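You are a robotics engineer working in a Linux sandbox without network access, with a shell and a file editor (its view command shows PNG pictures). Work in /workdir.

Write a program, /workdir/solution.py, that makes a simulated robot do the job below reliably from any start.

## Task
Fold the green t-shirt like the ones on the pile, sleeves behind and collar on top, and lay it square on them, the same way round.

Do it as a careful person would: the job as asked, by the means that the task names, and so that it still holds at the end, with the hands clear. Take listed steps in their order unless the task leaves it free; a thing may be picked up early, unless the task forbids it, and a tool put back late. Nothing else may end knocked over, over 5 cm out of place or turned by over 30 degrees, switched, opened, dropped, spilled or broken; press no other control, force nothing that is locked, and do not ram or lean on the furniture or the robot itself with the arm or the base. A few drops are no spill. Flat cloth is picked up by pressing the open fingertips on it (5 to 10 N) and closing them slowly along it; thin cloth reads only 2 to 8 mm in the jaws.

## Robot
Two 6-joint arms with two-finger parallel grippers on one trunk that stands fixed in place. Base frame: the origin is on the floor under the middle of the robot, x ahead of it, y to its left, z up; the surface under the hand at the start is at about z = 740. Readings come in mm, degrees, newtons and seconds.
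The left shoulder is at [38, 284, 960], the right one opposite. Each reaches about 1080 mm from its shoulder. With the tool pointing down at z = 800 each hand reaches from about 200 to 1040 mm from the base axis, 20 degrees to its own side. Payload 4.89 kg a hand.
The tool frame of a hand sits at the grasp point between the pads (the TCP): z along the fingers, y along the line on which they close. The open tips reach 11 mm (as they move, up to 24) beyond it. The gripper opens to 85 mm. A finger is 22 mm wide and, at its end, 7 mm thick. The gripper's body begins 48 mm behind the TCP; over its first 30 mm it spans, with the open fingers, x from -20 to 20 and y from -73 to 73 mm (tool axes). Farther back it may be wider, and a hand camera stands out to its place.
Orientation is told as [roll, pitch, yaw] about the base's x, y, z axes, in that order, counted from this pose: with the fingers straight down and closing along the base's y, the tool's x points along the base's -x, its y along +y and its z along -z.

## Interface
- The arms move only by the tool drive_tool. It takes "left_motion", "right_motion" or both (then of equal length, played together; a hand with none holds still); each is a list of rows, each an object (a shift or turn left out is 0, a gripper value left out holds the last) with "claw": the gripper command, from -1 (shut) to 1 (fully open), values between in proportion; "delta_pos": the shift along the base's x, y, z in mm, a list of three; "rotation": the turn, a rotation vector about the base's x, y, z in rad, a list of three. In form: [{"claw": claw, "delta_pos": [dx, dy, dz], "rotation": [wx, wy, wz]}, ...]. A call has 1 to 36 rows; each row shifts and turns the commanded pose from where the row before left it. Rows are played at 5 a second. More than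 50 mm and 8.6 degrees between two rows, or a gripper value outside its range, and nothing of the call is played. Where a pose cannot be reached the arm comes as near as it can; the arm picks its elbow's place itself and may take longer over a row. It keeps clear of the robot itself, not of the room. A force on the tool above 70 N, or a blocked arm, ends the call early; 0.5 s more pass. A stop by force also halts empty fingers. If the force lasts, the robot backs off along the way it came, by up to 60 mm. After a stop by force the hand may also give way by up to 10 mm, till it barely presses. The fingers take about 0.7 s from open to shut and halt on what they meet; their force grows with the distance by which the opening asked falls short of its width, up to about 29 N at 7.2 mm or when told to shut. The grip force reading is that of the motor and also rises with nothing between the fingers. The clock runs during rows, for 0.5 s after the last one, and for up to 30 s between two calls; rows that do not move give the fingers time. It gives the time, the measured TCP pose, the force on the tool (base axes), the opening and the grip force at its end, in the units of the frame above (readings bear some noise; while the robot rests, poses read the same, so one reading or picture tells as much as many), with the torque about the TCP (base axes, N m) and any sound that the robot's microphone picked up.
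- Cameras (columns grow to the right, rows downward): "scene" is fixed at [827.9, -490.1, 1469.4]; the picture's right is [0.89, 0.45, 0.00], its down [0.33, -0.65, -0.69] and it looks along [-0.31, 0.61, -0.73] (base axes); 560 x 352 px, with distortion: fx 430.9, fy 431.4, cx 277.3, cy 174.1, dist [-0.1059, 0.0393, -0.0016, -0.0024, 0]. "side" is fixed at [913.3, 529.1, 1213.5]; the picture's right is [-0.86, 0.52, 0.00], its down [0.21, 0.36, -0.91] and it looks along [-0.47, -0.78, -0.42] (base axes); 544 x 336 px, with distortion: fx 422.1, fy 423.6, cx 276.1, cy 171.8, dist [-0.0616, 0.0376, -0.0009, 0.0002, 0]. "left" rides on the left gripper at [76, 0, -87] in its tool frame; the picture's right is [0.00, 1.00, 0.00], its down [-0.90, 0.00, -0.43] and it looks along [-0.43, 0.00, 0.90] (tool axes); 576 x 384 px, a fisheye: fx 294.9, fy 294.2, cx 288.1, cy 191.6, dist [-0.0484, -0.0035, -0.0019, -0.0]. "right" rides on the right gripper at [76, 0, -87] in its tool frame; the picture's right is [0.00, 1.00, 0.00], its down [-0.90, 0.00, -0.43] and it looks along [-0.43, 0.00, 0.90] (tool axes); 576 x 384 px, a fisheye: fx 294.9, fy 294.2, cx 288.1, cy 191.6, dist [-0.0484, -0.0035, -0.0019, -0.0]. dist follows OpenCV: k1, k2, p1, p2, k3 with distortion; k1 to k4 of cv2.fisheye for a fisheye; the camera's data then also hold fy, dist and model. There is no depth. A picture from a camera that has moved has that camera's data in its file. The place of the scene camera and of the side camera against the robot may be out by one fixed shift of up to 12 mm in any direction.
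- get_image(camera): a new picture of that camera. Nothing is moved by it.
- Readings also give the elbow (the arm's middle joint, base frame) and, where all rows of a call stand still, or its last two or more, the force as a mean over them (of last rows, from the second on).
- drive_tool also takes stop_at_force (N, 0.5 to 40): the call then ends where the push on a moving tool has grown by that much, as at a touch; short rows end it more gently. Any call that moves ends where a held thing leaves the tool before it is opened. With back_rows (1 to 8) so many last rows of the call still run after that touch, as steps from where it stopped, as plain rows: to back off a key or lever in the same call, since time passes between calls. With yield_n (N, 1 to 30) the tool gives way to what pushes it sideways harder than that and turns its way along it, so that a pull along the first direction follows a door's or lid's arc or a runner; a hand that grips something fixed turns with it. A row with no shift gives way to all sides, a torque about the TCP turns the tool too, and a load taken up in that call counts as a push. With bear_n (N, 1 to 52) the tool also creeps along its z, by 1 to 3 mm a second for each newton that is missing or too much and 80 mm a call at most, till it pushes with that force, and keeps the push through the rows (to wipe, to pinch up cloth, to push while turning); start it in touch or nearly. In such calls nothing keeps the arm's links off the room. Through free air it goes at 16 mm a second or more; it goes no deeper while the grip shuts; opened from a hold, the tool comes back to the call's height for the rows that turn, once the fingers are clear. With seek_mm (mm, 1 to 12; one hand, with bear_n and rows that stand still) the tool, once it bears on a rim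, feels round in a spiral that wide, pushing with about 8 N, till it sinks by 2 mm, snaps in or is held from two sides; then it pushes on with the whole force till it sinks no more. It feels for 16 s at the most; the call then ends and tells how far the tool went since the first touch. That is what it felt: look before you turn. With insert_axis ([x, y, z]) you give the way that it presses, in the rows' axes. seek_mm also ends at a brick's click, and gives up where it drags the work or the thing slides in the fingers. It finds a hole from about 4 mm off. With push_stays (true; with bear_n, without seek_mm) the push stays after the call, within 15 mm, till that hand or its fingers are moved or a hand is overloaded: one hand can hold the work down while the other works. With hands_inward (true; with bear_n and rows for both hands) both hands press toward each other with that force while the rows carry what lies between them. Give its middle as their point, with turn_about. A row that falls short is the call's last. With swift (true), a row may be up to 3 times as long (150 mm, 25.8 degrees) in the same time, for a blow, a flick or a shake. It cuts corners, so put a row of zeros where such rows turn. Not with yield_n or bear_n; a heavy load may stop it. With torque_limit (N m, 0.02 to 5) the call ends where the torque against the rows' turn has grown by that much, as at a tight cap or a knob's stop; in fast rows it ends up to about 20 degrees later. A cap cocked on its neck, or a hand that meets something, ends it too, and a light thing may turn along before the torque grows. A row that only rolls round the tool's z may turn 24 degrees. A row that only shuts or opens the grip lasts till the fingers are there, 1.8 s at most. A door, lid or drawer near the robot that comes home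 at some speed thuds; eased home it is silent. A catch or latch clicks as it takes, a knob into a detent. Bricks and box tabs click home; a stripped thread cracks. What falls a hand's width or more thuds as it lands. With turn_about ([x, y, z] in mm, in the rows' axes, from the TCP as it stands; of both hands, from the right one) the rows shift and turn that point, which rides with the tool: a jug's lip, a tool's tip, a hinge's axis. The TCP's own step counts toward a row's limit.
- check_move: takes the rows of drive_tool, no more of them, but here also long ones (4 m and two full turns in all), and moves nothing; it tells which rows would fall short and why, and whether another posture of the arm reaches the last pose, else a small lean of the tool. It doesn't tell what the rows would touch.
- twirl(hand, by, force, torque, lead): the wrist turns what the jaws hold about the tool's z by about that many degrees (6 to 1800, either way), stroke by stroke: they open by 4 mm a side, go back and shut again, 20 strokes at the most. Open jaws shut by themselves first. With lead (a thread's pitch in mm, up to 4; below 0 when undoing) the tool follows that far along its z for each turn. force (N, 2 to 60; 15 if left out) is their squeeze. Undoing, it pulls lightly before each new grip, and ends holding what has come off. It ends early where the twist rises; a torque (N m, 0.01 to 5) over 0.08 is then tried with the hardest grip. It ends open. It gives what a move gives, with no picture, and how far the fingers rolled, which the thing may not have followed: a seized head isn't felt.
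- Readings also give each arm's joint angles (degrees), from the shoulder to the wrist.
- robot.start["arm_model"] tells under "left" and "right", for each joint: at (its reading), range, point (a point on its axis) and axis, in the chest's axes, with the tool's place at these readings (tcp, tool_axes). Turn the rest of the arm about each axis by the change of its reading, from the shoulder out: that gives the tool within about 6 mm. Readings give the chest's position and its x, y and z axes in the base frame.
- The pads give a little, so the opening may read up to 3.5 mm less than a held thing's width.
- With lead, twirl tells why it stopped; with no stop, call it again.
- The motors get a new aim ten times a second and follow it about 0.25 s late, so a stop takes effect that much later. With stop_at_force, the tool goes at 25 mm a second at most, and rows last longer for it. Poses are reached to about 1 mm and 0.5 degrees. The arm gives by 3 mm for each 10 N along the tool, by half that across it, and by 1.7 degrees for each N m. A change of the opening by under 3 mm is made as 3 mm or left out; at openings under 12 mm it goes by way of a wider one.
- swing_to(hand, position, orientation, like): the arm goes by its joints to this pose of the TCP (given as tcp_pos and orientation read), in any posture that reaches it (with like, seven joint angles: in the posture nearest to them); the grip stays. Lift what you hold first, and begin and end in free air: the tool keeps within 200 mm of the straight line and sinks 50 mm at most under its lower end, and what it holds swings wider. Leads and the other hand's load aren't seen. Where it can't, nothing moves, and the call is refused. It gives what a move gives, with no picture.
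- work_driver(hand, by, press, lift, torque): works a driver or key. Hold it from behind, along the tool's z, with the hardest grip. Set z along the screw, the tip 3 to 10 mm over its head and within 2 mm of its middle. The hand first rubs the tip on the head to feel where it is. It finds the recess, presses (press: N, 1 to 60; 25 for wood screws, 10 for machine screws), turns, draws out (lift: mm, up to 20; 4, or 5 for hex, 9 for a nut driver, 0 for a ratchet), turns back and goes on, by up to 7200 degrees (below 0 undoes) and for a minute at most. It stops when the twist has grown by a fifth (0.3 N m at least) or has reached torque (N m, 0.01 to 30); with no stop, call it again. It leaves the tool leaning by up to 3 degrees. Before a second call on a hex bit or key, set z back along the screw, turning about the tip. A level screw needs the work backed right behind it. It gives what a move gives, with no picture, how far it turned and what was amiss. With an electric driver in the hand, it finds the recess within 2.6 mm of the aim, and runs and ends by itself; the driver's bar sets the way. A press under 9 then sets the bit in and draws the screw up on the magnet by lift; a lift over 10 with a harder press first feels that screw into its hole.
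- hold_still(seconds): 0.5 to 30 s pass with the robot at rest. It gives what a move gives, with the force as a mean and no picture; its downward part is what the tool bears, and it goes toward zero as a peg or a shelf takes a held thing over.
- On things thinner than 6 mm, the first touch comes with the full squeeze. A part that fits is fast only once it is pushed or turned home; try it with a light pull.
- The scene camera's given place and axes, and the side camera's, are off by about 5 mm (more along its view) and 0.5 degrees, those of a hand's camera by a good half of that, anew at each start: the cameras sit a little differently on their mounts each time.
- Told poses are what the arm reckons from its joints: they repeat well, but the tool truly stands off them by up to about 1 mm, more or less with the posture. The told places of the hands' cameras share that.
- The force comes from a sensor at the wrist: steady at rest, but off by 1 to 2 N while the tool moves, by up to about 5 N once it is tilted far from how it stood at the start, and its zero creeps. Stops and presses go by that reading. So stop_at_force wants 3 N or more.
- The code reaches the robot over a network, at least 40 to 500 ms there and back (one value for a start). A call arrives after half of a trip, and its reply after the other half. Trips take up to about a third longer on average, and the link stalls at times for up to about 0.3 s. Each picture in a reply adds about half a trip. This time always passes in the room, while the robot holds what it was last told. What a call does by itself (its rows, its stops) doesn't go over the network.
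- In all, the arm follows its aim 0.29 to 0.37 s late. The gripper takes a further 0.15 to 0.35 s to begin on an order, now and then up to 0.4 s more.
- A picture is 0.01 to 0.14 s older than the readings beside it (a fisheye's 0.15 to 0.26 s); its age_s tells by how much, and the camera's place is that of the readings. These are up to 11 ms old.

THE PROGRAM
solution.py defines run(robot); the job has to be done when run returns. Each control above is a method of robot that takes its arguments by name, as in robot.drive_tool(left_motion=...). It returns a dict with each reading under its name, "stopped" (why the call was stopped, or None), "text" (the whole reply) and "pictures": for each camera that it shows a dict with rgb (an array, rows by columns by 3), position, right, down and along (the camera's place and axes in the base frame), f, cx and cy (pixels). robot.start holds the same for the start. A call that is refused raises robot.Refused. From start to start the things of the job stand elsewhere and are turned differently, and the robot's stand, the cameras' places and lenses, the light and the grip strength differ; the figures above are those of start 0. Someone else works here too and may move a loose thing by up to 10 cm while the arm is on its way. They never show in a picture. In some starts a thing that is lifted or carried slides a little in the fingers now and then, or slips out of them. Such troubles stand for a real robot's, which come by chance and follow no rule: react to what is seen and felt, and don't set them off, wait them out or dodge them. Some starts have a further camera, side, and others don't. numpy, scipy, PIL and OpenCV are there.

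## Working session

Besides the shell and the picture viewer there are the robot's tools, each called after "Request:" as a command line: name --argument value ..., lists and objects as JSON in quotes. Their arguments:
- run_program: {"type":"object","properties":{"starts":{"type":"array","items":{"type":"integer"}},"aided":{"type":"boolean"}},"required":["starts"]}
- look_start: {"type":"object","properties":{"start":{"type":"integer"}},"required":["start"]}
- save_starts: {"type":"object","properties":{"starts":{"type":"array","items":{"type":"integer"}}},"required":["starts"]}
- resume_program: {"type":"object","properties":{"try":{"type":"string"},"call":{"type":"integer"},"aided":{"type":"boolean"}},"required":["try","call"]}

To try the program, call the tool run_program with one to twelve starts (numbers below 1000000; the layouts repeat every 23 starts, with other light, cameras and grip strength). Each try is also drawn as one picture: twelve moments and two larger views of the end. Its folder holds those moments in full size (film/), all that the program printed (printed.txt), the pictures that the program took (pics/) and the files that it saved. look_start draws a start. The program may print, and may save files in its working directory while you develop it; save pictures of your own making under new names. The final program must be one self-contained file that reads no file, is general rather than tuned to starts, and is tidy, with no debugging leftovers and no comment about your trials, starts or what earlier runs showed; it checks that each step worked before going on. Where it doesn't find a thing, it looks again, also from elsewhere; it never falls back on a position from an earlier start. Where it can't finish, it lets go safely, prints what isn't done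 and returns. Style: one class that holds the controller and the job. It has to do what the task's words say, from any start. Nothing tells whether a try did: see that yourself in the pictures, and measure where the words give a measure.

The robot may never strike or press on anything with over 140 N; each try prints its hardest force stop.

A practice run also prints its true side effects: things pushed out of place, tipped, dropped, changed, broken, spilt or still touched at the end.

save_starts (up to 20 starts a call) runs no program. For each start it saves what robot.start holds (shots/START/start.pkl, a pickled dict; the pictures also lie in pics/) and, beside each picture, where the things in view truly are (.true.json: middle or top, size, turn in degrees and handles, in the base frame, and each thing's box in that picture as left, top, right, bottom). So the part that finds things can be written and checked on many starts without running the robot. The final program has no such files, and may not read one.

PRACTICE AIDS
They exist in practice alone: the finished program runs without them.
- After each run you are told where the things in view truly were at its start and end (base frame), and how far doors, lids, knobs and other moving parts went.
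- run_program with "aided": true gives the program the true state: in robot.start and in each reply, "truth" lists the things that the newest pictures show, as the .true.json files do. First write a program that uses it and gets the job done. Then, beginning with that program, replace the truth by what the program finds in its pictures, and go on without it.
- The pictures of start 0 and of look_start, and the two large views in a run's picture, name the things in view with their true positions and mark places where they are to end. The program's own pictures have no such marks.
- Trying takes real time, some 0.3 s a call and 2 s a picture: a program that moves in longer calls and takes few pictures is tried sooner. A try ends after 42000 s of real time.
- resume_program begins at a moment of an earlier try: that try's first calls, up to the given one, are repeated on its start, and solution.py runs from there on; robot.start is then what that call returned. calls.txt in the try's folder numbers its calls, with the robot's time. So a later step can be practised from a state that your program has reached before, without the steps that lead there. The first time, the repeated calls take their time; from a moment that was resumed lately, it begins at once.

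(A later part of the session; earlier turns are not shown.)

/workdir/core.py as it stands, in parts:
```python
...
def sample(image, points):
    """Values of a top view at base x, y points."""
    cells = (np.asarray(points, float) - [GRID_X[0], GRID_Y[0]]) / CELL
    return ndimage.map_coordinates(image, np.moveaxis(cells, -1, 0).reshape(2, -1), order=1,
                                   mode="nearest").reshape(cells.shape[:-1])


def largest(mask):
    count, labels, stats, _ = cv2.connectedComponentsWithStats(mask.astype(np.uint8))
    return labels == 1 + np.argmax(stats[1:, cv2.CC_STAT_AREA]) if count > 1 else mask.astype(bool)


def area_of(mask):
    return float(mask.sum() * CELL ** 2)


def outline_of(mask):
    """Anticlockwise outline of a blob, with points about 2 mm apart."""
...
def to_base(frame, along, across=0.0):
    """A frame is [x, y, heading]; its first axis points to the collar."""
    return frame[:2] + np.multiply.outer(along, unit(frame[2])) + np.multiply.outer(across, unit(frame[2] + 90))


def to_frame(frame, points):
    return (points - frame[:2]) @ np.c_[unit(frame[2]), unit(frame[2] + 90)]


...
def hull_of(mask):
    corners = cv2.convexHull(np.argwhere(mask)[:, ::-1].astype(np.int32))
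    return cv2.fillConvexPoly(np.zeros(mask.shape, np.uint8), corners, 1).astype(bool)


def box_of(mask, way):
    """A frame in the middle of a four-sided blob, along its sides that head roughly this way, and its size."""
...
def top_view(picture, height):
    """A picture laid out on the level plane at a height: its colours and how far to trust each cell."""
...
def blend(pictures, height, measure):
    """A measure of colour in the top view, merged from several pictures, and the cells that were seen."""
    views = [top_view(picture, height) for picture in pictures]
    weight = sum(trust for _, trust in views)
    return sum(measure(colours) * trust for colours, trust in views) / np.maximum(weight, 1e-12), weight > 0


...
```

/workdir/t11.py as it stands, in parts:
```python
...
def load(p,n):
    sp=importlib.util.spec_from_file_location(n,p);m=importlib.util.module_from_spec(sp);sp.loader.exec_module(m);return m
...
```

Request:
run_program --starts '[230,231,233,234,239,240,241,244,245,247,248,252]' --aided false

```text
start 230: the program ran to its end; ended at 202 s after 97 calls; force stops 0; side effects: none; picture: runs/015_start230/film.png
truly, at the start (base frame, mm): green t-shirt middle [764.0, -17.0, 766.0], its own corners (two of the hem, then the upper outer ends) [[783.0, -16.0, 741.0], [728.0, 22.0, 741.0], [693.0, 45.0, 745.0], [855.0, -56.0, 741.0]], the middle of its top edge [715.0, 87.0, 741.0], 24% lying open; folded red t-shirt middle [620.0, -420.0, 771.0], turned -83.0 degrees; folded blue t-shirt middle [632.0, -411.0, 750.0], turned -86.0 degrees
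truly, at the end (base frame, mm): green t-shirt middle [613.0, -424.0, 798.0], its own corners (two of the hem, then the upper outer ends) [[673.0, -362.0, 791.0], [673.0, -463.0, 802.0], [644.0, -400.0, 807.0], [633.0, -435.0, 804.0]], the middle of its top edge [727.0, -408.0, 783.0], 27% lying open; folded red t-shirt middle [620.0, -420.0, 771.0], turned -83.0 degrees; folded blue t-shirt middle [632.0, -411.0, 750.0], turned -86.0 degrees
truly, parts that move: white cake box lid flap turns from 90 (shut) to 0 (open) degrees: 0 at the start, 0 to 0 on the way, 0 at the end; white cake box left lid wing turns from 90 (shut) to 0 (open) degrees: 0 at the start, 0 to 0 on the way, 0 at the end; white cake box lid turns from 90 (shut) to 0 (open) degrees: 0 at the start, 0 to 0 on the way, 0 at the end; white cake box right lid wing turns from 90 (shut) to 0 (open) degrees: 0 at the start, 0 to 0 on the way, 0 at the end; white cake box left back ear turns from 90 (shut) to 0 (open) degrees: 0 at the start, 0 to 0 on the way, 0 at the end
14 s: spreading the shirt
51 s: spreading the shirt
87 s: fold 1 of 3
110 s: fold 2 of 3
131 s: fold 3 of 3
160 s: laying it on the pile
202 s: done: the shirt lies folded on the pile

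start 231: the program ran to its end; ended at 192 s after 96 calls; force stops 0; side effects: none; picture: runs/015_start231/film.png
truly, at the start (base frame, mm): green t-shirt middle [687.0, -9.0, 766.0], its own corners (two of the hem, then the upper outer ends) [[703.0, -21.0, 741.0], [686.0, 44.0, 741.0], [675.0, 85.0, 745.0], [730.0, -98.0, 741.0]], the middle of its top edge [719.0, 101.0, 741.0], 24% lying open; folded red t-shirt middle [582.0, -309.0, 771.0], turned -104.0 degrees; folded blue t-shirt middle [591.0, -309.0, 750.0], turned -107.0 degrees
truly, at the end (base frame, mm): green t-shirt middle [565.0, -305.0, 794.0], its own corners (two of the hem, then the upper outer ends) [[671.0, -255.0, 787.0], [633.0, -377.0, 789.0], [581.0, -313.0, 796.0], [581.0, -284.0, 791.0]], the middle of its top edge [677.0, -337.0, 783.0], 29% lying open; folded red t-shirt middle [582.0, -309.0, 771.0], turned -104.0 degrees; folded blue t-shirt middle [591.0, -309.0, 750.0], turned -107.0 degrees
truly, parts that move: white cake box lid flap turns from 90 (shut) to 0 (open) degrees: 0 at the start, 0 to 0 on the way, 0 at the end
13 s: spreading the shirt
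48 s: spreading the shirt
81 s: fold 1 of 3
102 s: fold 2 of 3
124 s: fold 3 of 3
153 s: laying it on the pile
192 s: done: the shirt lies folded on the pile

start 233: the program ran to its end; ended at 205 s after 96 calls; force stops 0; side effects: none; picture: runs/015_start233/film.png
truly, at the start (base frame, mm): green t-shirt middle [758.0, 242.0, 766.0], its own corners (two of the hem, then the upper outer ends) [[775.0, 236.0, 741.0], [740.0, 293.0, 741.0], [718.0, 328.0, 745.0], [825.0, 170.0, 741.0]], the middle of its top edge [755.0, 357.0, 741.0], 24% lying open; folded red t-shirt middle [804.0, -118.0, 771.0], turned -83.0 degrees; folded blue t-shirt middle [816.0, -109.0, 750.0], turned -86.0 degrees
truly, at the end (base frame, mm): green t-shirt middle [794.0, -123.0, 797.0], its own corners (two of the hem, then the upper outer ends) [[855.0, -65.0, 794.0], [879.0, -177.0, 784.0], [842.0, -94.0, 797.0], [829.0, -124.0, 801.0]], the middle of its top edge [910.0, -112.0, 783.0], 28% lying open; white cake box left lid wing middle [596.0, -522.0, 741.0], turned to 0.0 degrees (shut 90.0, open 0.0)
truly, parts that move: white cake box lid flap turns from 90 (shut) to 0 (open) degrees: 0 at the start, 0 to 0 on the way, 0 at the end; white cake box right lid wing turns from 90 (shut) to 0 (open) degrees: 0 at the start, 0 to 0 on the way, 0 at the end; white cake box lid turns from 90 (shut) to 0 (open) degrees: 0 at the start, 0 to 0 on the way, 0 at the end; white cake box left lid wing turns from 90 (shut) to 0 (open) degrees: 0 at the start, 0 to 0 on the way, 0 at the end
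14 s: spreading the shirt
53 s: spreading the shirt
86 s: fold 1 of 3
109 s: fold 2 of 3
131 s: fold 3 of 3
160 s: laying it on the pile
205 s: done: the shirt lies folded on the pile

start 234: the program ran to its end; ended at 220 s after 98 calls; force stops 0; side effects: none; picture: runs/015_start234/film.png
truly, at the start (base frame, mm): green t-shirt middle [498.0, 143.0, 766.0], its own corners (two of the hem, then the upper outer ends) [[516.0, 140.0, 741.0], [473.0, 191.0, 741.0], [446.0, 223.0, 745.0], [575.0, 82.0, 741.0]], the middle of its top edge [478.0, 257.0, 741.0], 24% lying open; folded red t-shirt middle [490.0, -348.0, 771.0], turned -96.0 degrees; folded blue t-shirt middle [500.0, -351.0, 750.0], turned -99.0 degrees
truly, at the end (base frame, mm): green t-shirt middle [479.0, -351.0, 795.0], its own corners (two of the hem, then the upper outer ends) [[567.0, -324.0, 790.0], [547.0, -383.0, 787.0], [484.0, -389.0, 791.0], [511.0, -324.0, 788.0]], the middle of its top edge [596.0, -363.0, 783.0], 28% lying open; folded red t-shirt middle [490.0, -348.0, 771.0], turned -96.0 degrees; folded blue t-shirt middle [500.0, -351.0, 750.0], turned -99.0 degrees; white cake box lid flap middle [407.0, -609.0, 741.0], turned to 0.0 degrees (shut 90.0, open 0.0)
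truly, parts that move: white cake box lid flap turns from 90 (shut) to 0 (open) degrees: 0 at the start, 0 to 0 on the way, 0 at the end; white cake box lid turns from 90 (shut) to 0 (open) degrees: 0 at the start, 0 to 0 on the way, 0 at the end; white cake box right lid wing turns from 90 (shut) to 0 (open) degrees: 0 at the start, 0 to 0 on the way, 0 at the end; white cake box left lid wing turns from 90 (shut) to 0 (open) degrees: 0 at the start, 0 to 0 on the way, 0 at the end; white cake box back wall turns from 90 (shut) to 0 (open) degrees: -0 at the start, -0 to -0 on the way, -0 at the end
17 s: spreading the shirt
59 s: spreading the shirt
98 s: fold 1 of 3
120 s: fold 2 of 3
144 s: fold 3 of 3
177 s: laying it on the pile
220 s: done: the shirt lies folded on the pile

start 239: the program ran to its end; ended at 188 s after 96 calls; force stops 0; side effects: none; picture: runs/015_start239/film.png
truly, at the start (base frame, mm): green t-shirt middle [761.0, 63.0, 766.0], its own corners (two of the hem, then the upper outer ends) [[780.0, 65.0, 741.0], [726.0, 103.0, 741.0], [691.0, 127.0, 745.0], [852.0, 23.0, 741.0]], the middle of its top edge [714.0, 168.0, 741.0], 24% lying open; folded red t-shirt middle [775.0, -289.0, 771.0], turned -60.0 degrees; folded blue t-shirt middle [781.0, -284.0, 750.0], turned -62.0 degrees
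truly, at the end (base frame, mm): green t-shirt middle [760.0, -301.0, 795.0], its own corners (two of the hem, then the upper outer ends) [[812.0, -233.0, 792.0], [843.0, -314.0, 798.0], [826.0, -256.0, 791.0], [814.0, -301.0, 791.0]], the middle of its top edge [851.0, -227.0, 783.0], 29% lying open
truly, parts that move: white cake box lid flap turns from 90 (shut) to 0 (open) degrees: 0 at the start, 0 to 0 on the way, 0 at the end; white cake box lid turns from 90 (shut) to 0 (open) degrees: 0 at the start, 0 to 0 on the way, 0 at the end; white cake box left lid wing turns from 90 (shut) to 0 (open) degrees: 0 at the start, 0 to 0 on the way, 0 at the end
13 s: spreading the shirt
44 s: spreading the shirt
75 s: fold 1 of 3
96 s: fold 2 of 3
116 s: fold 3 of 3
143 s: laying it on the pile
188 s: done: the shirt lies folded on the pile

start 240: the program ran to its end; ended at 198 s after 96 calls; force stops 0; side effects: none; picture: runs/015_start240/film.png
truly, at the start (base frame, mm): green t-shirt middle [747.0, 74.0, 766.0], its own corners (two of the hem, then the upper outer ends) [[763.0, 64.0, 741.0], [740.0, 127.0, 741.0], [725.0, 166.0, 745.0], [799.0, -10.0, 741.0]], the middle of its top edge [767.0, 187.0, 741.0], 24% lying open; folded red t-shirt middle [642.0, -418.0, 771.0], turned -81.0 degrees; folded blue t-shirt middle [653.0, -407.0, 750.0], turned -84.0 degrees
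truly, at the end (base frame, mm): green t-shirt middle [625.0, -427.0, 797.0], its own corners (two of the hem, then the upper outer ends) [[700.0, -353.0, 783.0], [686.0, -478.0, 799.0], [657.0, -404.0, 798.0], [669.0, -453.0, 789.0]], the middle of its top edge [738.0, -409.0, 783.0], 28% lying open; folded red t-shirt middle [642.0, -418.0, 771.0], turned -81.0 degrees; folded blue t-shirt middle [653.0, -407.0, 750.0], turned -84.0 degrees
truly, parts that move: white cake box lid flap turns from 90 (shut) to 0 (open) degrees: 0 at the start, 0 to 0 on the way, 0 at the end; white cake box left lid wing turns from 90 (shut) to 0 (open) degrees: 0 at the start, 0 to 0 on the way, 0 at the end; white cake box lid turns from 90 (shut) to 0 (open) degrees: 0 at the start, 0 to 0 on the way, 0 at the end; white cake box right lid wing turns from 90 (shut) to 0 (open) degrees: 0 at the start, 0 to 0 on the way, 0 at the end; white cake box left back ear turns from 90 (shut) to 0 (open) degrees: 0 at the start, 0 to 0 on the way, 0 at the end; white cake box back wall turns from 90 (shut) to 0 (open) degrees: -0 at the start, -0 to -0 on the way, -0 at the end
14 s: spreading the shirt
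49 s: spreading the shirt
82 s: fold 1 of 3
103 s: fold 2 of 3
125 s: fold 3 of 3
153 s: laying it on the pile
198 s: done: the shirt lies folded on the pile

start 241: the program ran to its end; ended at 181 s after 96 calls; force stops 0; side effects: none; picture: runs/015_start241/film.png
truly, at the start (base frame, mm): green t-shirt middle [512.0, 104.0, 766.0], its own corners (two of the hem, then the upper outer ends) [[531.0, 104.0, 741.0], [478.0, 145.0, 741.0], [444.0, 170.0, 745.0], [601.0, 61.0, 741.0]], the middle of its top edge [468.0, 210.0, 741.0], 24% lying open; folded red t-shirt middle [373.0, -338.0, 771.0], turned -103.0 degrees; folded blue t-shirt middle [383.0, -339.0, 750.0], turned -106.0 degrees
truly, at the end (base frame, mm): green t-shirt middle [359.0, -338.0, 796.0], its own corners (two of the hem, then the upper outer ends) [[455.0, -297.0, 785.0], [399.0, -385.0, 784.0], [352.0, -400.0, 805.0], [398.0, -313.0, 792.0]], the middle of its top edge [470.0, -385.0, 783.0], 29% lying open; folded red t-shirt middle [373.0, -338.0, 771.0], turned -103.0 degrees; folded blue t-shirt middle [383.0, -339.0, 750.0], turned -106.0 degrees; white cake box lid flap middle [407.0, -609.0, 741.0], turned to 0.0 degrees (shut 90.0, open 0.0)
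truly, parts that move: white cake box lid flap turns from 90 (shut) to 0 (open) degrees: 0 at the start, 0 to 0 on the way, 0 at the end; white cake box left lid wing turns from 90 (shut) to 0 (open) degrees: 0 at the start, 0 to 0 on the way, 0 at the end; white cake box lid turns from 90 (shut) to 0 (open) degrees: 0 at the start, 0 to 0 on the way, 0 at the end; white cake box right lid wing turns from 90 (shut) to 0 (open) degrees: 0 at the start, 0 to 0 on the way, 0 at the end
13 s: spreading the shirt
48 s: spreading the shirt
80 s: fold 1 of 3
98 s: fold 2 of 3
118 s: fold 3 of 3
145 s: laying it on the pile
181 s: done: the shirt lies folded on the pile

start 244: the program ran to its end; ended at 210 s after 106 calls; force stops 0; side effects: none; picture: runs/015_start244/film.png
truly, at the start (base frame, mm): green t-shirt middle [499.0, -75.0, 766.0], its own corners (two of the hem, then the upper outer ends) [[514.0, -86.0, 741.0], [497.0, -22.0, 741.0], [485.0, 19.0, 745.0], [543.0, -164.0, 741.0]], the middle of its top edge [529.0, 36.0, 741.0], 24% lying open; folded red t-shirt middle [473.0, -546.0, 771.0], turned -67.0 degrees; folded blue t-shirt middle [481.0, -539.0, 750.0], turned -69.0 degrees
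truly, at the end (base frame, mm): green t-shirt middle [458.0, -553.0, 799.0], its own corners (two of the hem, then the upper outer ends) [[476.0, -492.0, 796.0], [499.0, -569.0, 806.0], [540.0, -541.0, 796.0], [504.0, -513.0, 795.0]], the middle of its top edge [569.0, -500.0, 783.0], 28% lying open; folded red t-shirt middle [473.0, -546.0, 771.0], turned -67.0 degrees; folded blue t-shirt middle [481.0, -539.0, 750.0], turned -69.0 degrees
truly, parts that move: white cake box lid flap turns from 90 (shut) to 0 (open) degrees: 0 at the start, 0 to 0 on the way, 0 at the end; white cake box lid turns from 90 (shut) to 0 (open) degrees: 0 at the start, 0 to 0 on the way, 0 at the end; white cake box left lid wing turns from 90 (shut) to 0 (open) degrees: 0 at the start, 0 to 0 on the way, 0 at the end; white cake box right lid wing turns from 90 (shut) to 0 (open) degrees: 0 at the start, 0 to 0 on the way, 0 at the end; white cake box back wall turns from 90 (shut) to 0 (open) degrees: -0 at the start, -0 to -0 on the way, -0 at the end; white cake box left back ear turns from 90 (shut) to 0 (open) degrees: 0 at the start, 0 to 0 on the way, 0 at the end; white cake box right back ear turns from 90 (shut) to 0 (open) degrees: 0 at the start, 0 to 0 on the way, 0 at the end
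14 s: spreading the shirt
51 s: spreading the shirt
84 s: fold 1 of 3
103 s: fold 2 of 3
124 s: tucking in
141 s: fold 3 of 3
169 s: laying it on the pile
210 s: done: the shirt lies folded on the pile

start 245: the program ran to its end; ended at 187 s after 96 calls; force stops 0; side effects: none; picture: runs/015_start245/film.png
truly, at the start (base frame, mm): green t-shirt middle [535.0, -119.0, 766.0], its own corners (two of the hem, then the upper outer ends) [[554.0, -124.0, 741.0], [513.0, -71.0, 741.0], [487.0, -37.0, 745.0], [610.0, -184.0, 741.0]], the middle of its top edge [521.0, -5.0, 741.0], 24% lying open; folded red t-shirt middle [488.0, -490.0, 771.0], turned -117.0 degrees; folded blue t-shirt middle [497.0, -486.0, 750.0], turned -119.0 degrees
truly, at the end (base frame, mm): green t-shirt middle [475.0, -483.0, 796.0], its own corners (two of the hem, then the upper outer ends) [[587.0, -479.0, 793.0], [520.0, -529.0, 798.0], [467.0, -533.0, 798.0], [503.0, -456.0, 793.0]], the middle of its top edge [573.0, -542.0, 783.0], 28% lying open; folded red t-shirt middle [488.0, -490.0, 771.0], turned -117.0 degrees; folded blue t-shirt middle [497.0, -486.0, 750.0], turned -119.0 degrees
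truly, parts that move: white cake box lid flap turns from 90 (shut) to 0 (open) degrees: 0 at the start, 0 to 0 on the way, 0 at the end; white cake box lid turns from 90 (shut) to 0 (open) degrees: 0 at the start, 0 to 0 on the way, 0 at the end; white cake box left lid wing turns from 90 (shut) to 0 (open) degrees: 0 at the start, 0 to 0 on the way, 0 at the end; white cake box right lid wing turns from 90 (shut) to 0 (open) degrees: 0 at the start, 0 to 0 on the way, 0 at the end
13 s: spreading the shirt
45 s: spreading the shirt
76 s: fold 1 of 3
95 s: fold 2 of 3
113 s: fold 3 of 3
140 s: laying it on the pile
187 s: done: the shirt lies folded on the pile

start 247: the program ran to its end; ended at 176 s after 96 calls; force stops 0; side effects: none; picture: runs/015_start247/film.png
truly, at the start (base frame, mm): green t-shirt middle [615.0, -71.0, 766.0], its own corners (two of the hem, then the upper outer ends) [[632.0, -77.0, 741.0], [597.0, -20.0, 741.0], [575.0, 15.0, 745.0], [682.0, -143.0, 741.0]], the middle of its top edge [612.0, 44.0, 741.0], 24% lying open; folded red t-shirt middle [494.0, -376.0, 771.0], turned -65.0 degrees; folded blue t-shirt middle [501.0, -370.0, 750.0], turned -68.0 degrees
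truly, at the end (base frame, mm): green t-shirt middle [486.0, -382.0, 797.0], its own corners (two of the hem, then the upper outer ends) [[528.0, -300.0, 789.0], [568.0, -403.0, 799.0], [547.0, -422.0, 806.0], [499.0, -308.0, 805.0]], the middle of its top edge [590.0, -337.0, 783.0], 28% lying open; folded red t-shirt middle [494.0, -376.0, 771.0], turned -65.0 degrees; folded blue t-shirt middle [501.0, -370.0, 750.0], turned -68.0 degrees
truly, parts that move: white cake box lid flap turns from 90 (shut) to 0 (open) degrees: 0 at the start, 0 to 0 on the way, 0 at the end; white cake box left lid wing turns from 90 (shut) to 0 (open) degrees: 0 at the start, 0 to 0 on the way, 0 at the end; white cake box lid turns from 90 (shut) to 0 (open) degrees: 0 at the start, 0 to 0 on the way, 0 at the end; white cake box right lid wing turns from 90 (shut) to 0 (open) degrees: 0 at the start, 0 to 0 on the way, 0 at the end
13 s: spreading the shirt
46 s: spreading the shirt
78 s: fold 1 of 3
97 s: fold 2 of 3
114 s: fold 3 of 3
141 s: laying it on the pile
176 s: done: the shirt lies folded on the pile

start 248: the program ran to its end; ended at 283 s after 141 calls; force stops 0; side effects: none; picture: runs/015_start248/film.png
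truly, at the start (base frame, mm): green t-shirt middle [506.0, -83.0, 766.0], its own corners (two of the hem, then the upper outer ends) [[525.0, -87.0, 741.0], [483.0, -35.0, 741.0], [457.0, -2.0, 745.0], [582.0, -147.0, 741.0]], the middle of its top edge [490.0, 31.0, 741.0], 24% lying open; folded red t-shirt middle [531.0, -366.0, 771.0], turned -87.0 degrees; folded blue t-shirt middle [542.0, -360.0, 750.0], turned -89.0 degrees
truly, at the end (base frame, mm): green t-shirt middle [525.0, -372.0, 795.0], its own corners (two of the hem, then the upper outer ends) [[594.0, -335.0, 786.0], [587.0, -437.0, 786.0], [586.0, -455.0, 795.0], [573.0, -326.0, 792.0]], the middle of its top edge [645.0, -361.0, 783.0], 28% lying open; folded red t-shirt middle [531.0, -366.0, 771.0], turned -87.0 degrees; folded blue t-shirt middle [542.0, -360.0, 750.0], turned -89.0 degrees
truly, parts that move: white cake box lid flap turns from 90 (shut) to 0 (open) degrees: 0 at the start, 0 to 0 on the way, 0 at the end; white cake box lid turns from 90 (shut) to 0 (open) degrees: 0 at the start, 0 to 0 on the way, 0 at the end; white cake box right lid wing turns from 90 (shut) to 0 (open) degrees: 0 at the start, 0 to 0 on the way, 0 at the end; white cake box left lid wing turns from 90 (shut) to 0 (open) degrees: 0 at the start, 0 to 0 on the way, 0 at the end
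13 s: spreading the shirt
47 s: spreading the shirt
82 s: spreading the shirt
118 s: spreading the shirt
148 s: spreading the shirt
181 s: fold 1 of 3
200 s: fold 2 of 3
219 s: fold 3 of 3
247 s: laying it on the pile
283 s: done: the shirt lies folded on the pile

start 252: the program ran to its end; ended at 206 s after 97 calls; force stops 0; side effects: none; picture: runs/015_start252/film.png
truly, at the start (base frame, mm): green t-shirt middle [481.0, -69.0, 766.0], its own corners (two of the hem, then the upper outer ends) [[497.0, -79.0, 741.0], [476.0, -16.0, 741.0], [462.0, 24.0, 745.0], [530.0, -155.0, 741.0]], the middle of its top edge [504.0, 43.0, 741.0], 24% lying open; folded red t-shirt middle [483.0, -488.0, 771.0], turned -121.0 degrees; folded blue t-shirt middle [491.0, -485.0, 750.0], turned -124.0 degrees
truly, at the end (base frame, mm): green t-shirt middle [477.0, -479.0, 795.0], its own corners (two of the hem, then the upper outer ends) [[597.0, -471.0, 793.0], [507.0, -572.0, 789.0], [542.0, -495.0, 798.0], [495.0, -470.0, 799.0]], the middle of its top edge [578.0, -524.0, 783.0], 29% lying open; folded red t-shirt middle [482.0, -488.0, 771.0], turned -121.0 degrees; folded blue t-shirt middle [491.0, -485.0, 750.0], turned -124.0 degrees
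truly, parts that move: white cake box lid flap turns from 90 (shut) to 0 (open) degrees: 0 at the start, 0 to 0 on the way, 0 at the end; white cake box lid turns from 90 (shut) to 0 (open) degrees: 0 at the start, 0 to 0 on the way, 0 at the end; white cake box right lid wing turns from 90 (shut) to 0 (open) degrees: 0 at the start, 0 to 0 on the way, 0 at the end; white cake box left lid wing turns from 90 (shut) to 0 (open) degrees: 0 at the start, 0 to 0 on the way, 0 at the end; white cake box right back ear turns from 90 (shut) to 0 (open) degrees: 0 at the start, 0 to 0 on the way, 0 at the end
14 s: spreading the shirt
50 s: spreading the shirt
85 s: fold 1 of 3
109 s: fold 2 of 3
130 s: fold 3 of 3
158 s: laying it on the pile
206 s: done: the shirt lies folded on the pile
```

```bash
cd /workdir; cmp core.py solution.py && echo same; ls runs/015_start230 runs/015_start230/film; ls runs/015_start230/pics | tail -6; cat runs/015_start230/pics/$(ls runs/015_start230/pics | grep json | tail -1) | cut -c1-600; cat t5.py
```

```text
same
runs/015_start230:
calls.txt
film
film.png
pics
printed.txt
solution.py

runs/015_start230/film:
00_0s.png
01_14s.png
02_34s.png
03_51s.png
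04_63s.png
05_87s.png
06_98s.png
07_116s.png
08_131s.png
09_147s.png
10_184s.png
11_202s.png
108_right.json
108_right.png
119_right.json
119_right.png
121_right.json
121_right.png
{"position": [501.0, -333.4, 1140.7], "right": [0.0003, 1.0, -0.0023], "down": [0.9024, 0.0007, 0.431], "along": [0.431, -0.0023, -0.9024], "f": 294.9, "cx": 288.1, "cy": 191.6, "fy": 294.2, "dist": [-0.0484, -0.0035, -0.0019, -0.0], "model": "fisheye", "age_s": 0.218}
import json,glob,sys,re,numpy as np
# t5.py glob : true corners of the green shirt in the pile's frame
for F in sorted(glob.glob(sys.argv[1])):
    d=np.load(F);T=json.loads(str(d['truth']));g=T.get('green t-shirt');r=T.get('folded red t-shirt')
    if not g or not r: continue
    a=np.radians(r['yaw']+90);R=np.array([[np.cos(a),np.sin(a)],[-np.sin(a),np.cos(a)]]);f=lambda p:np.r_[R@(np.array(p[:2])-r['centre'][:2]),p[2]].round().astype(int).tolist()
    C=sorted(map(f,g['corners']),key=lambda p:(p[0]>0,p[1]>0))
    print(F[5:].replace('_start','.')[:-9],'cor',' '.join('%d,%d,%d'%tuple(c) for c in C),'top',int(g['top_z']),'hem',' '.join('%d,%d,%d'%tuple(f(p)) for p in g['own_corners'][:2]),'neck %d,%d,%d'%tuple(f(g['neck'])))
```

```bash
cd /workdir; cat > t13.py <<'E'
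import sys,glob,json,numpy as np,cv2,core as C
from scipy import ndimage
# t13.py run out  start:x,y,yaw ... : last two right-hand pictures laid out in the TRUE pile frame (189 x 229 box drawn), with measures
run,out=sys.argv[1:3];ims=[]
for a in sys.argv[3:]:
    s,p=a.split(':');x,y,yaw=map(float,p.split(','));P=np.array([x,y,yaw+90]);pics=[]
    for f in sorted(glob.glob(f'runs/{run}_start{s}/pics/*_right.png'))[-2:]:
        J=json.load(open(f[:-3]+'json'));pics.append({**J,'rgb':cv2.imread(f)[...,::-1].copy(),'opening':85.2})
    h=797;V=[C.top_view(q,h) for q in pics];w=sum(t for _,t in V);im=sum(c*t[...,None] for c,t in V)/np.maximum(w,1e-12)[...,None]
    m=ndimage.binary_fill_holes(C.largest(cv2.GaussianBlur(C.blend(pics,h,C.greenness)[0],(0,0),.7)>.5))
    fr,size=C.box_of(C.hull_of(m),P[2]);l=C.to_frame(fr,C.outline_of(m));sd=l[np.abs(l[:,0])<.35*size[0],1];size[1]=np.median(sd[sd>0])-np.median(sd[sd<0])
    L=C.to_frame(P,C.outline_of(m));ext=np.r_[L.max(0)-[114.5,94.5],-L.min(0)-[114.5,94.5]]
    print(s,'size',size.round().astype(int),'turn %.1f'%(fr[2]-P[2]),'outermost vs pile edge [collar,left,fold,right]',ext.round().astype(int),'sticks',int(round((np.abs(l)-size/2).max())),'fill %.2f'%(C.area_of(m)/size.prod()))
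    g=np.mgrid[165:-165:400j,165:-165:400j];pts=C.to_base(P,g[0],g[1]);o=np.dstack([C.sample(im[...,k],pts) for k in(2,1,0)])
    o=cv2.convertScaleAbs(o,alpha=min(2,160/np.median(im[m],0).max()));k=400/330
    cv2.rectangle(o,(int(200-94.5*k),int(200-114.5*k)),(int(200+94.5*k),int(200+114.5*k)),(0,0,0),1);cv2.putText(o,s,(3,14),0,.5,(255,0,0),1);ims.append(o)
while len(ims)%4: ims.append(0*ims[0])
cv2.imwrite(out,np.vstack([np.hstack(ims[i:i+4]) for i in range(0,len(ims),4)]))
E
python3 t13.py 015 tmp/a.png 230:620,-420,-83 231:582,-309,-104 233:804,-118,-83 234:490,-348,-96 239:775,-289,-60 240:642,-418,-81 241:373,-338,-103 244:473,-546,-67 245:488,-490,-117 247:494,-376,-65 248:531,-366,-87 252:482,-488,-121
```

```text
230 size [221 177] turn 0.8 outermost vs pile edge [collar,left,fold,right] [-8 -5 -3  3] sticks 4 fill 0.94
231 size [228 196] turn 1.0 outermost vs pile edge [collar,left,fold,right] [-12   9   9   9] sticks 6 fill 0.93
233 size [224 190] turn -0.7 outermost vs pile edge [collar,left,fold,right] [-7  4 -3 11] sticks 9 fill 0.92
234 size [226 187] turn -0.7 outermost vs pile edge [collar,left,fold,right] [-6 -1  0  3] sticks 2 fill 0.93
239 size [230 189] turn -0.6 outermost vs pile edge [collar,left,fold,right] [-13   1  12  14] sticks 8 fill 0.91
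240 size [231 187] turn -1.3 outermost vs pile edge [collar,left,fold,right] [-12  -7  11  11] sticks 4 fill 0.91
241 size [227 191] turn -5.1 outermost vs pile edge [collar,left,fold,right] [-8  2  3 12] sticks 5 fill 0.92
244 size [230 178] turn -0.6 outermost vs pile edge [collar,left,fold,right] [-11   5  10  -3] sticks 8 fill 0.93
245 size [227 188] turn -2.8 outermost vs pile edge [collar,left,fold,right] [-13  -1   6   9] sticks 4 fill 0.93
247 size [221 189] turn -1.9 outermost vs pile edge [collar,left,fold,right] [-6  5 -4  3] sticks 3 fill 0.93
248 size [224 182] turn 1.1 outermost vs pile edge [collar,left,fold,right] [-2 -5 -7  5] sticks 4 fill 0.96
252 size [216 194] turn -1.7 outermost vs pile edge [collar,left,fold,right] [-11   7  -4   7] sticks 6 fill 0.91
```

View /workdir/tmp/a.png

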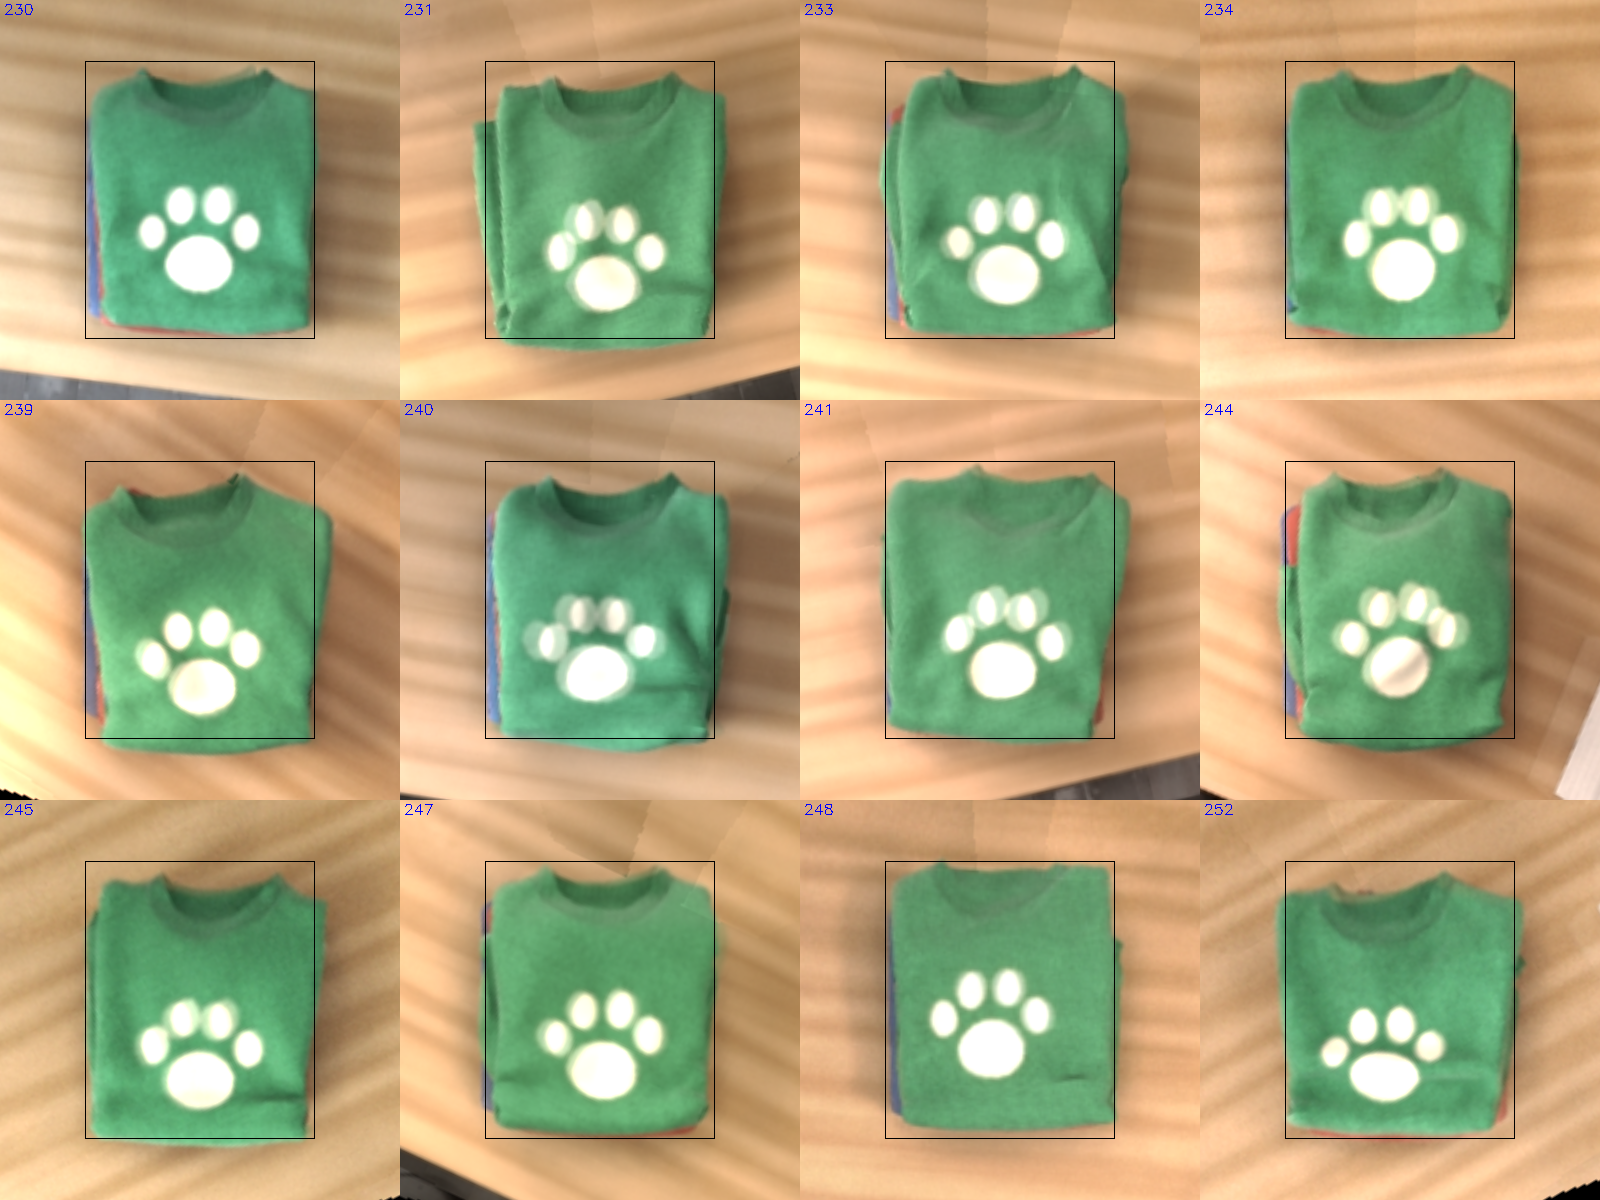

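```bash
cd /workdir; python3 - <<'E'
import glob,json,numpy as np,cv2,core as C
fs=sorted(glob.glob('runs/015_start248/pics/*.png'));ims=[]
for a,b in zip(fs,fs[1:]):
    if 'left' in a and 'right' in b and int(a.split('/')[-1][:3])>0:
        J=[json.load(open(f[:-3]+'json')) for f in(a,b)]
        if min(j['position'][2] for j in J)>1200 and abs(J[0]['along'][0]-.43)<.1:
            V=[C.top_view({**j,'rgb':cv2.imread(f)[...,::-1].copy(),'opening':85.2},743) for j,f in zip(J,(a,b))];w=sum(t for _,t in V)
            im=(sum(c*t[...,None] for c,t in V)/np.maximum(w,1e-12)[...,None]).astype('u1')[40:400,290:650][::-1,::-1,::-1].copy();cv2.putText(im,a.split('/')[-1][:3],(3,14),0,.5,(255,0,0),1);ims.append(im)
cv2.imwrite('tmp/b.png',np.hstack(ims[:5]));print(len(ims))
E
```

```text
7
```

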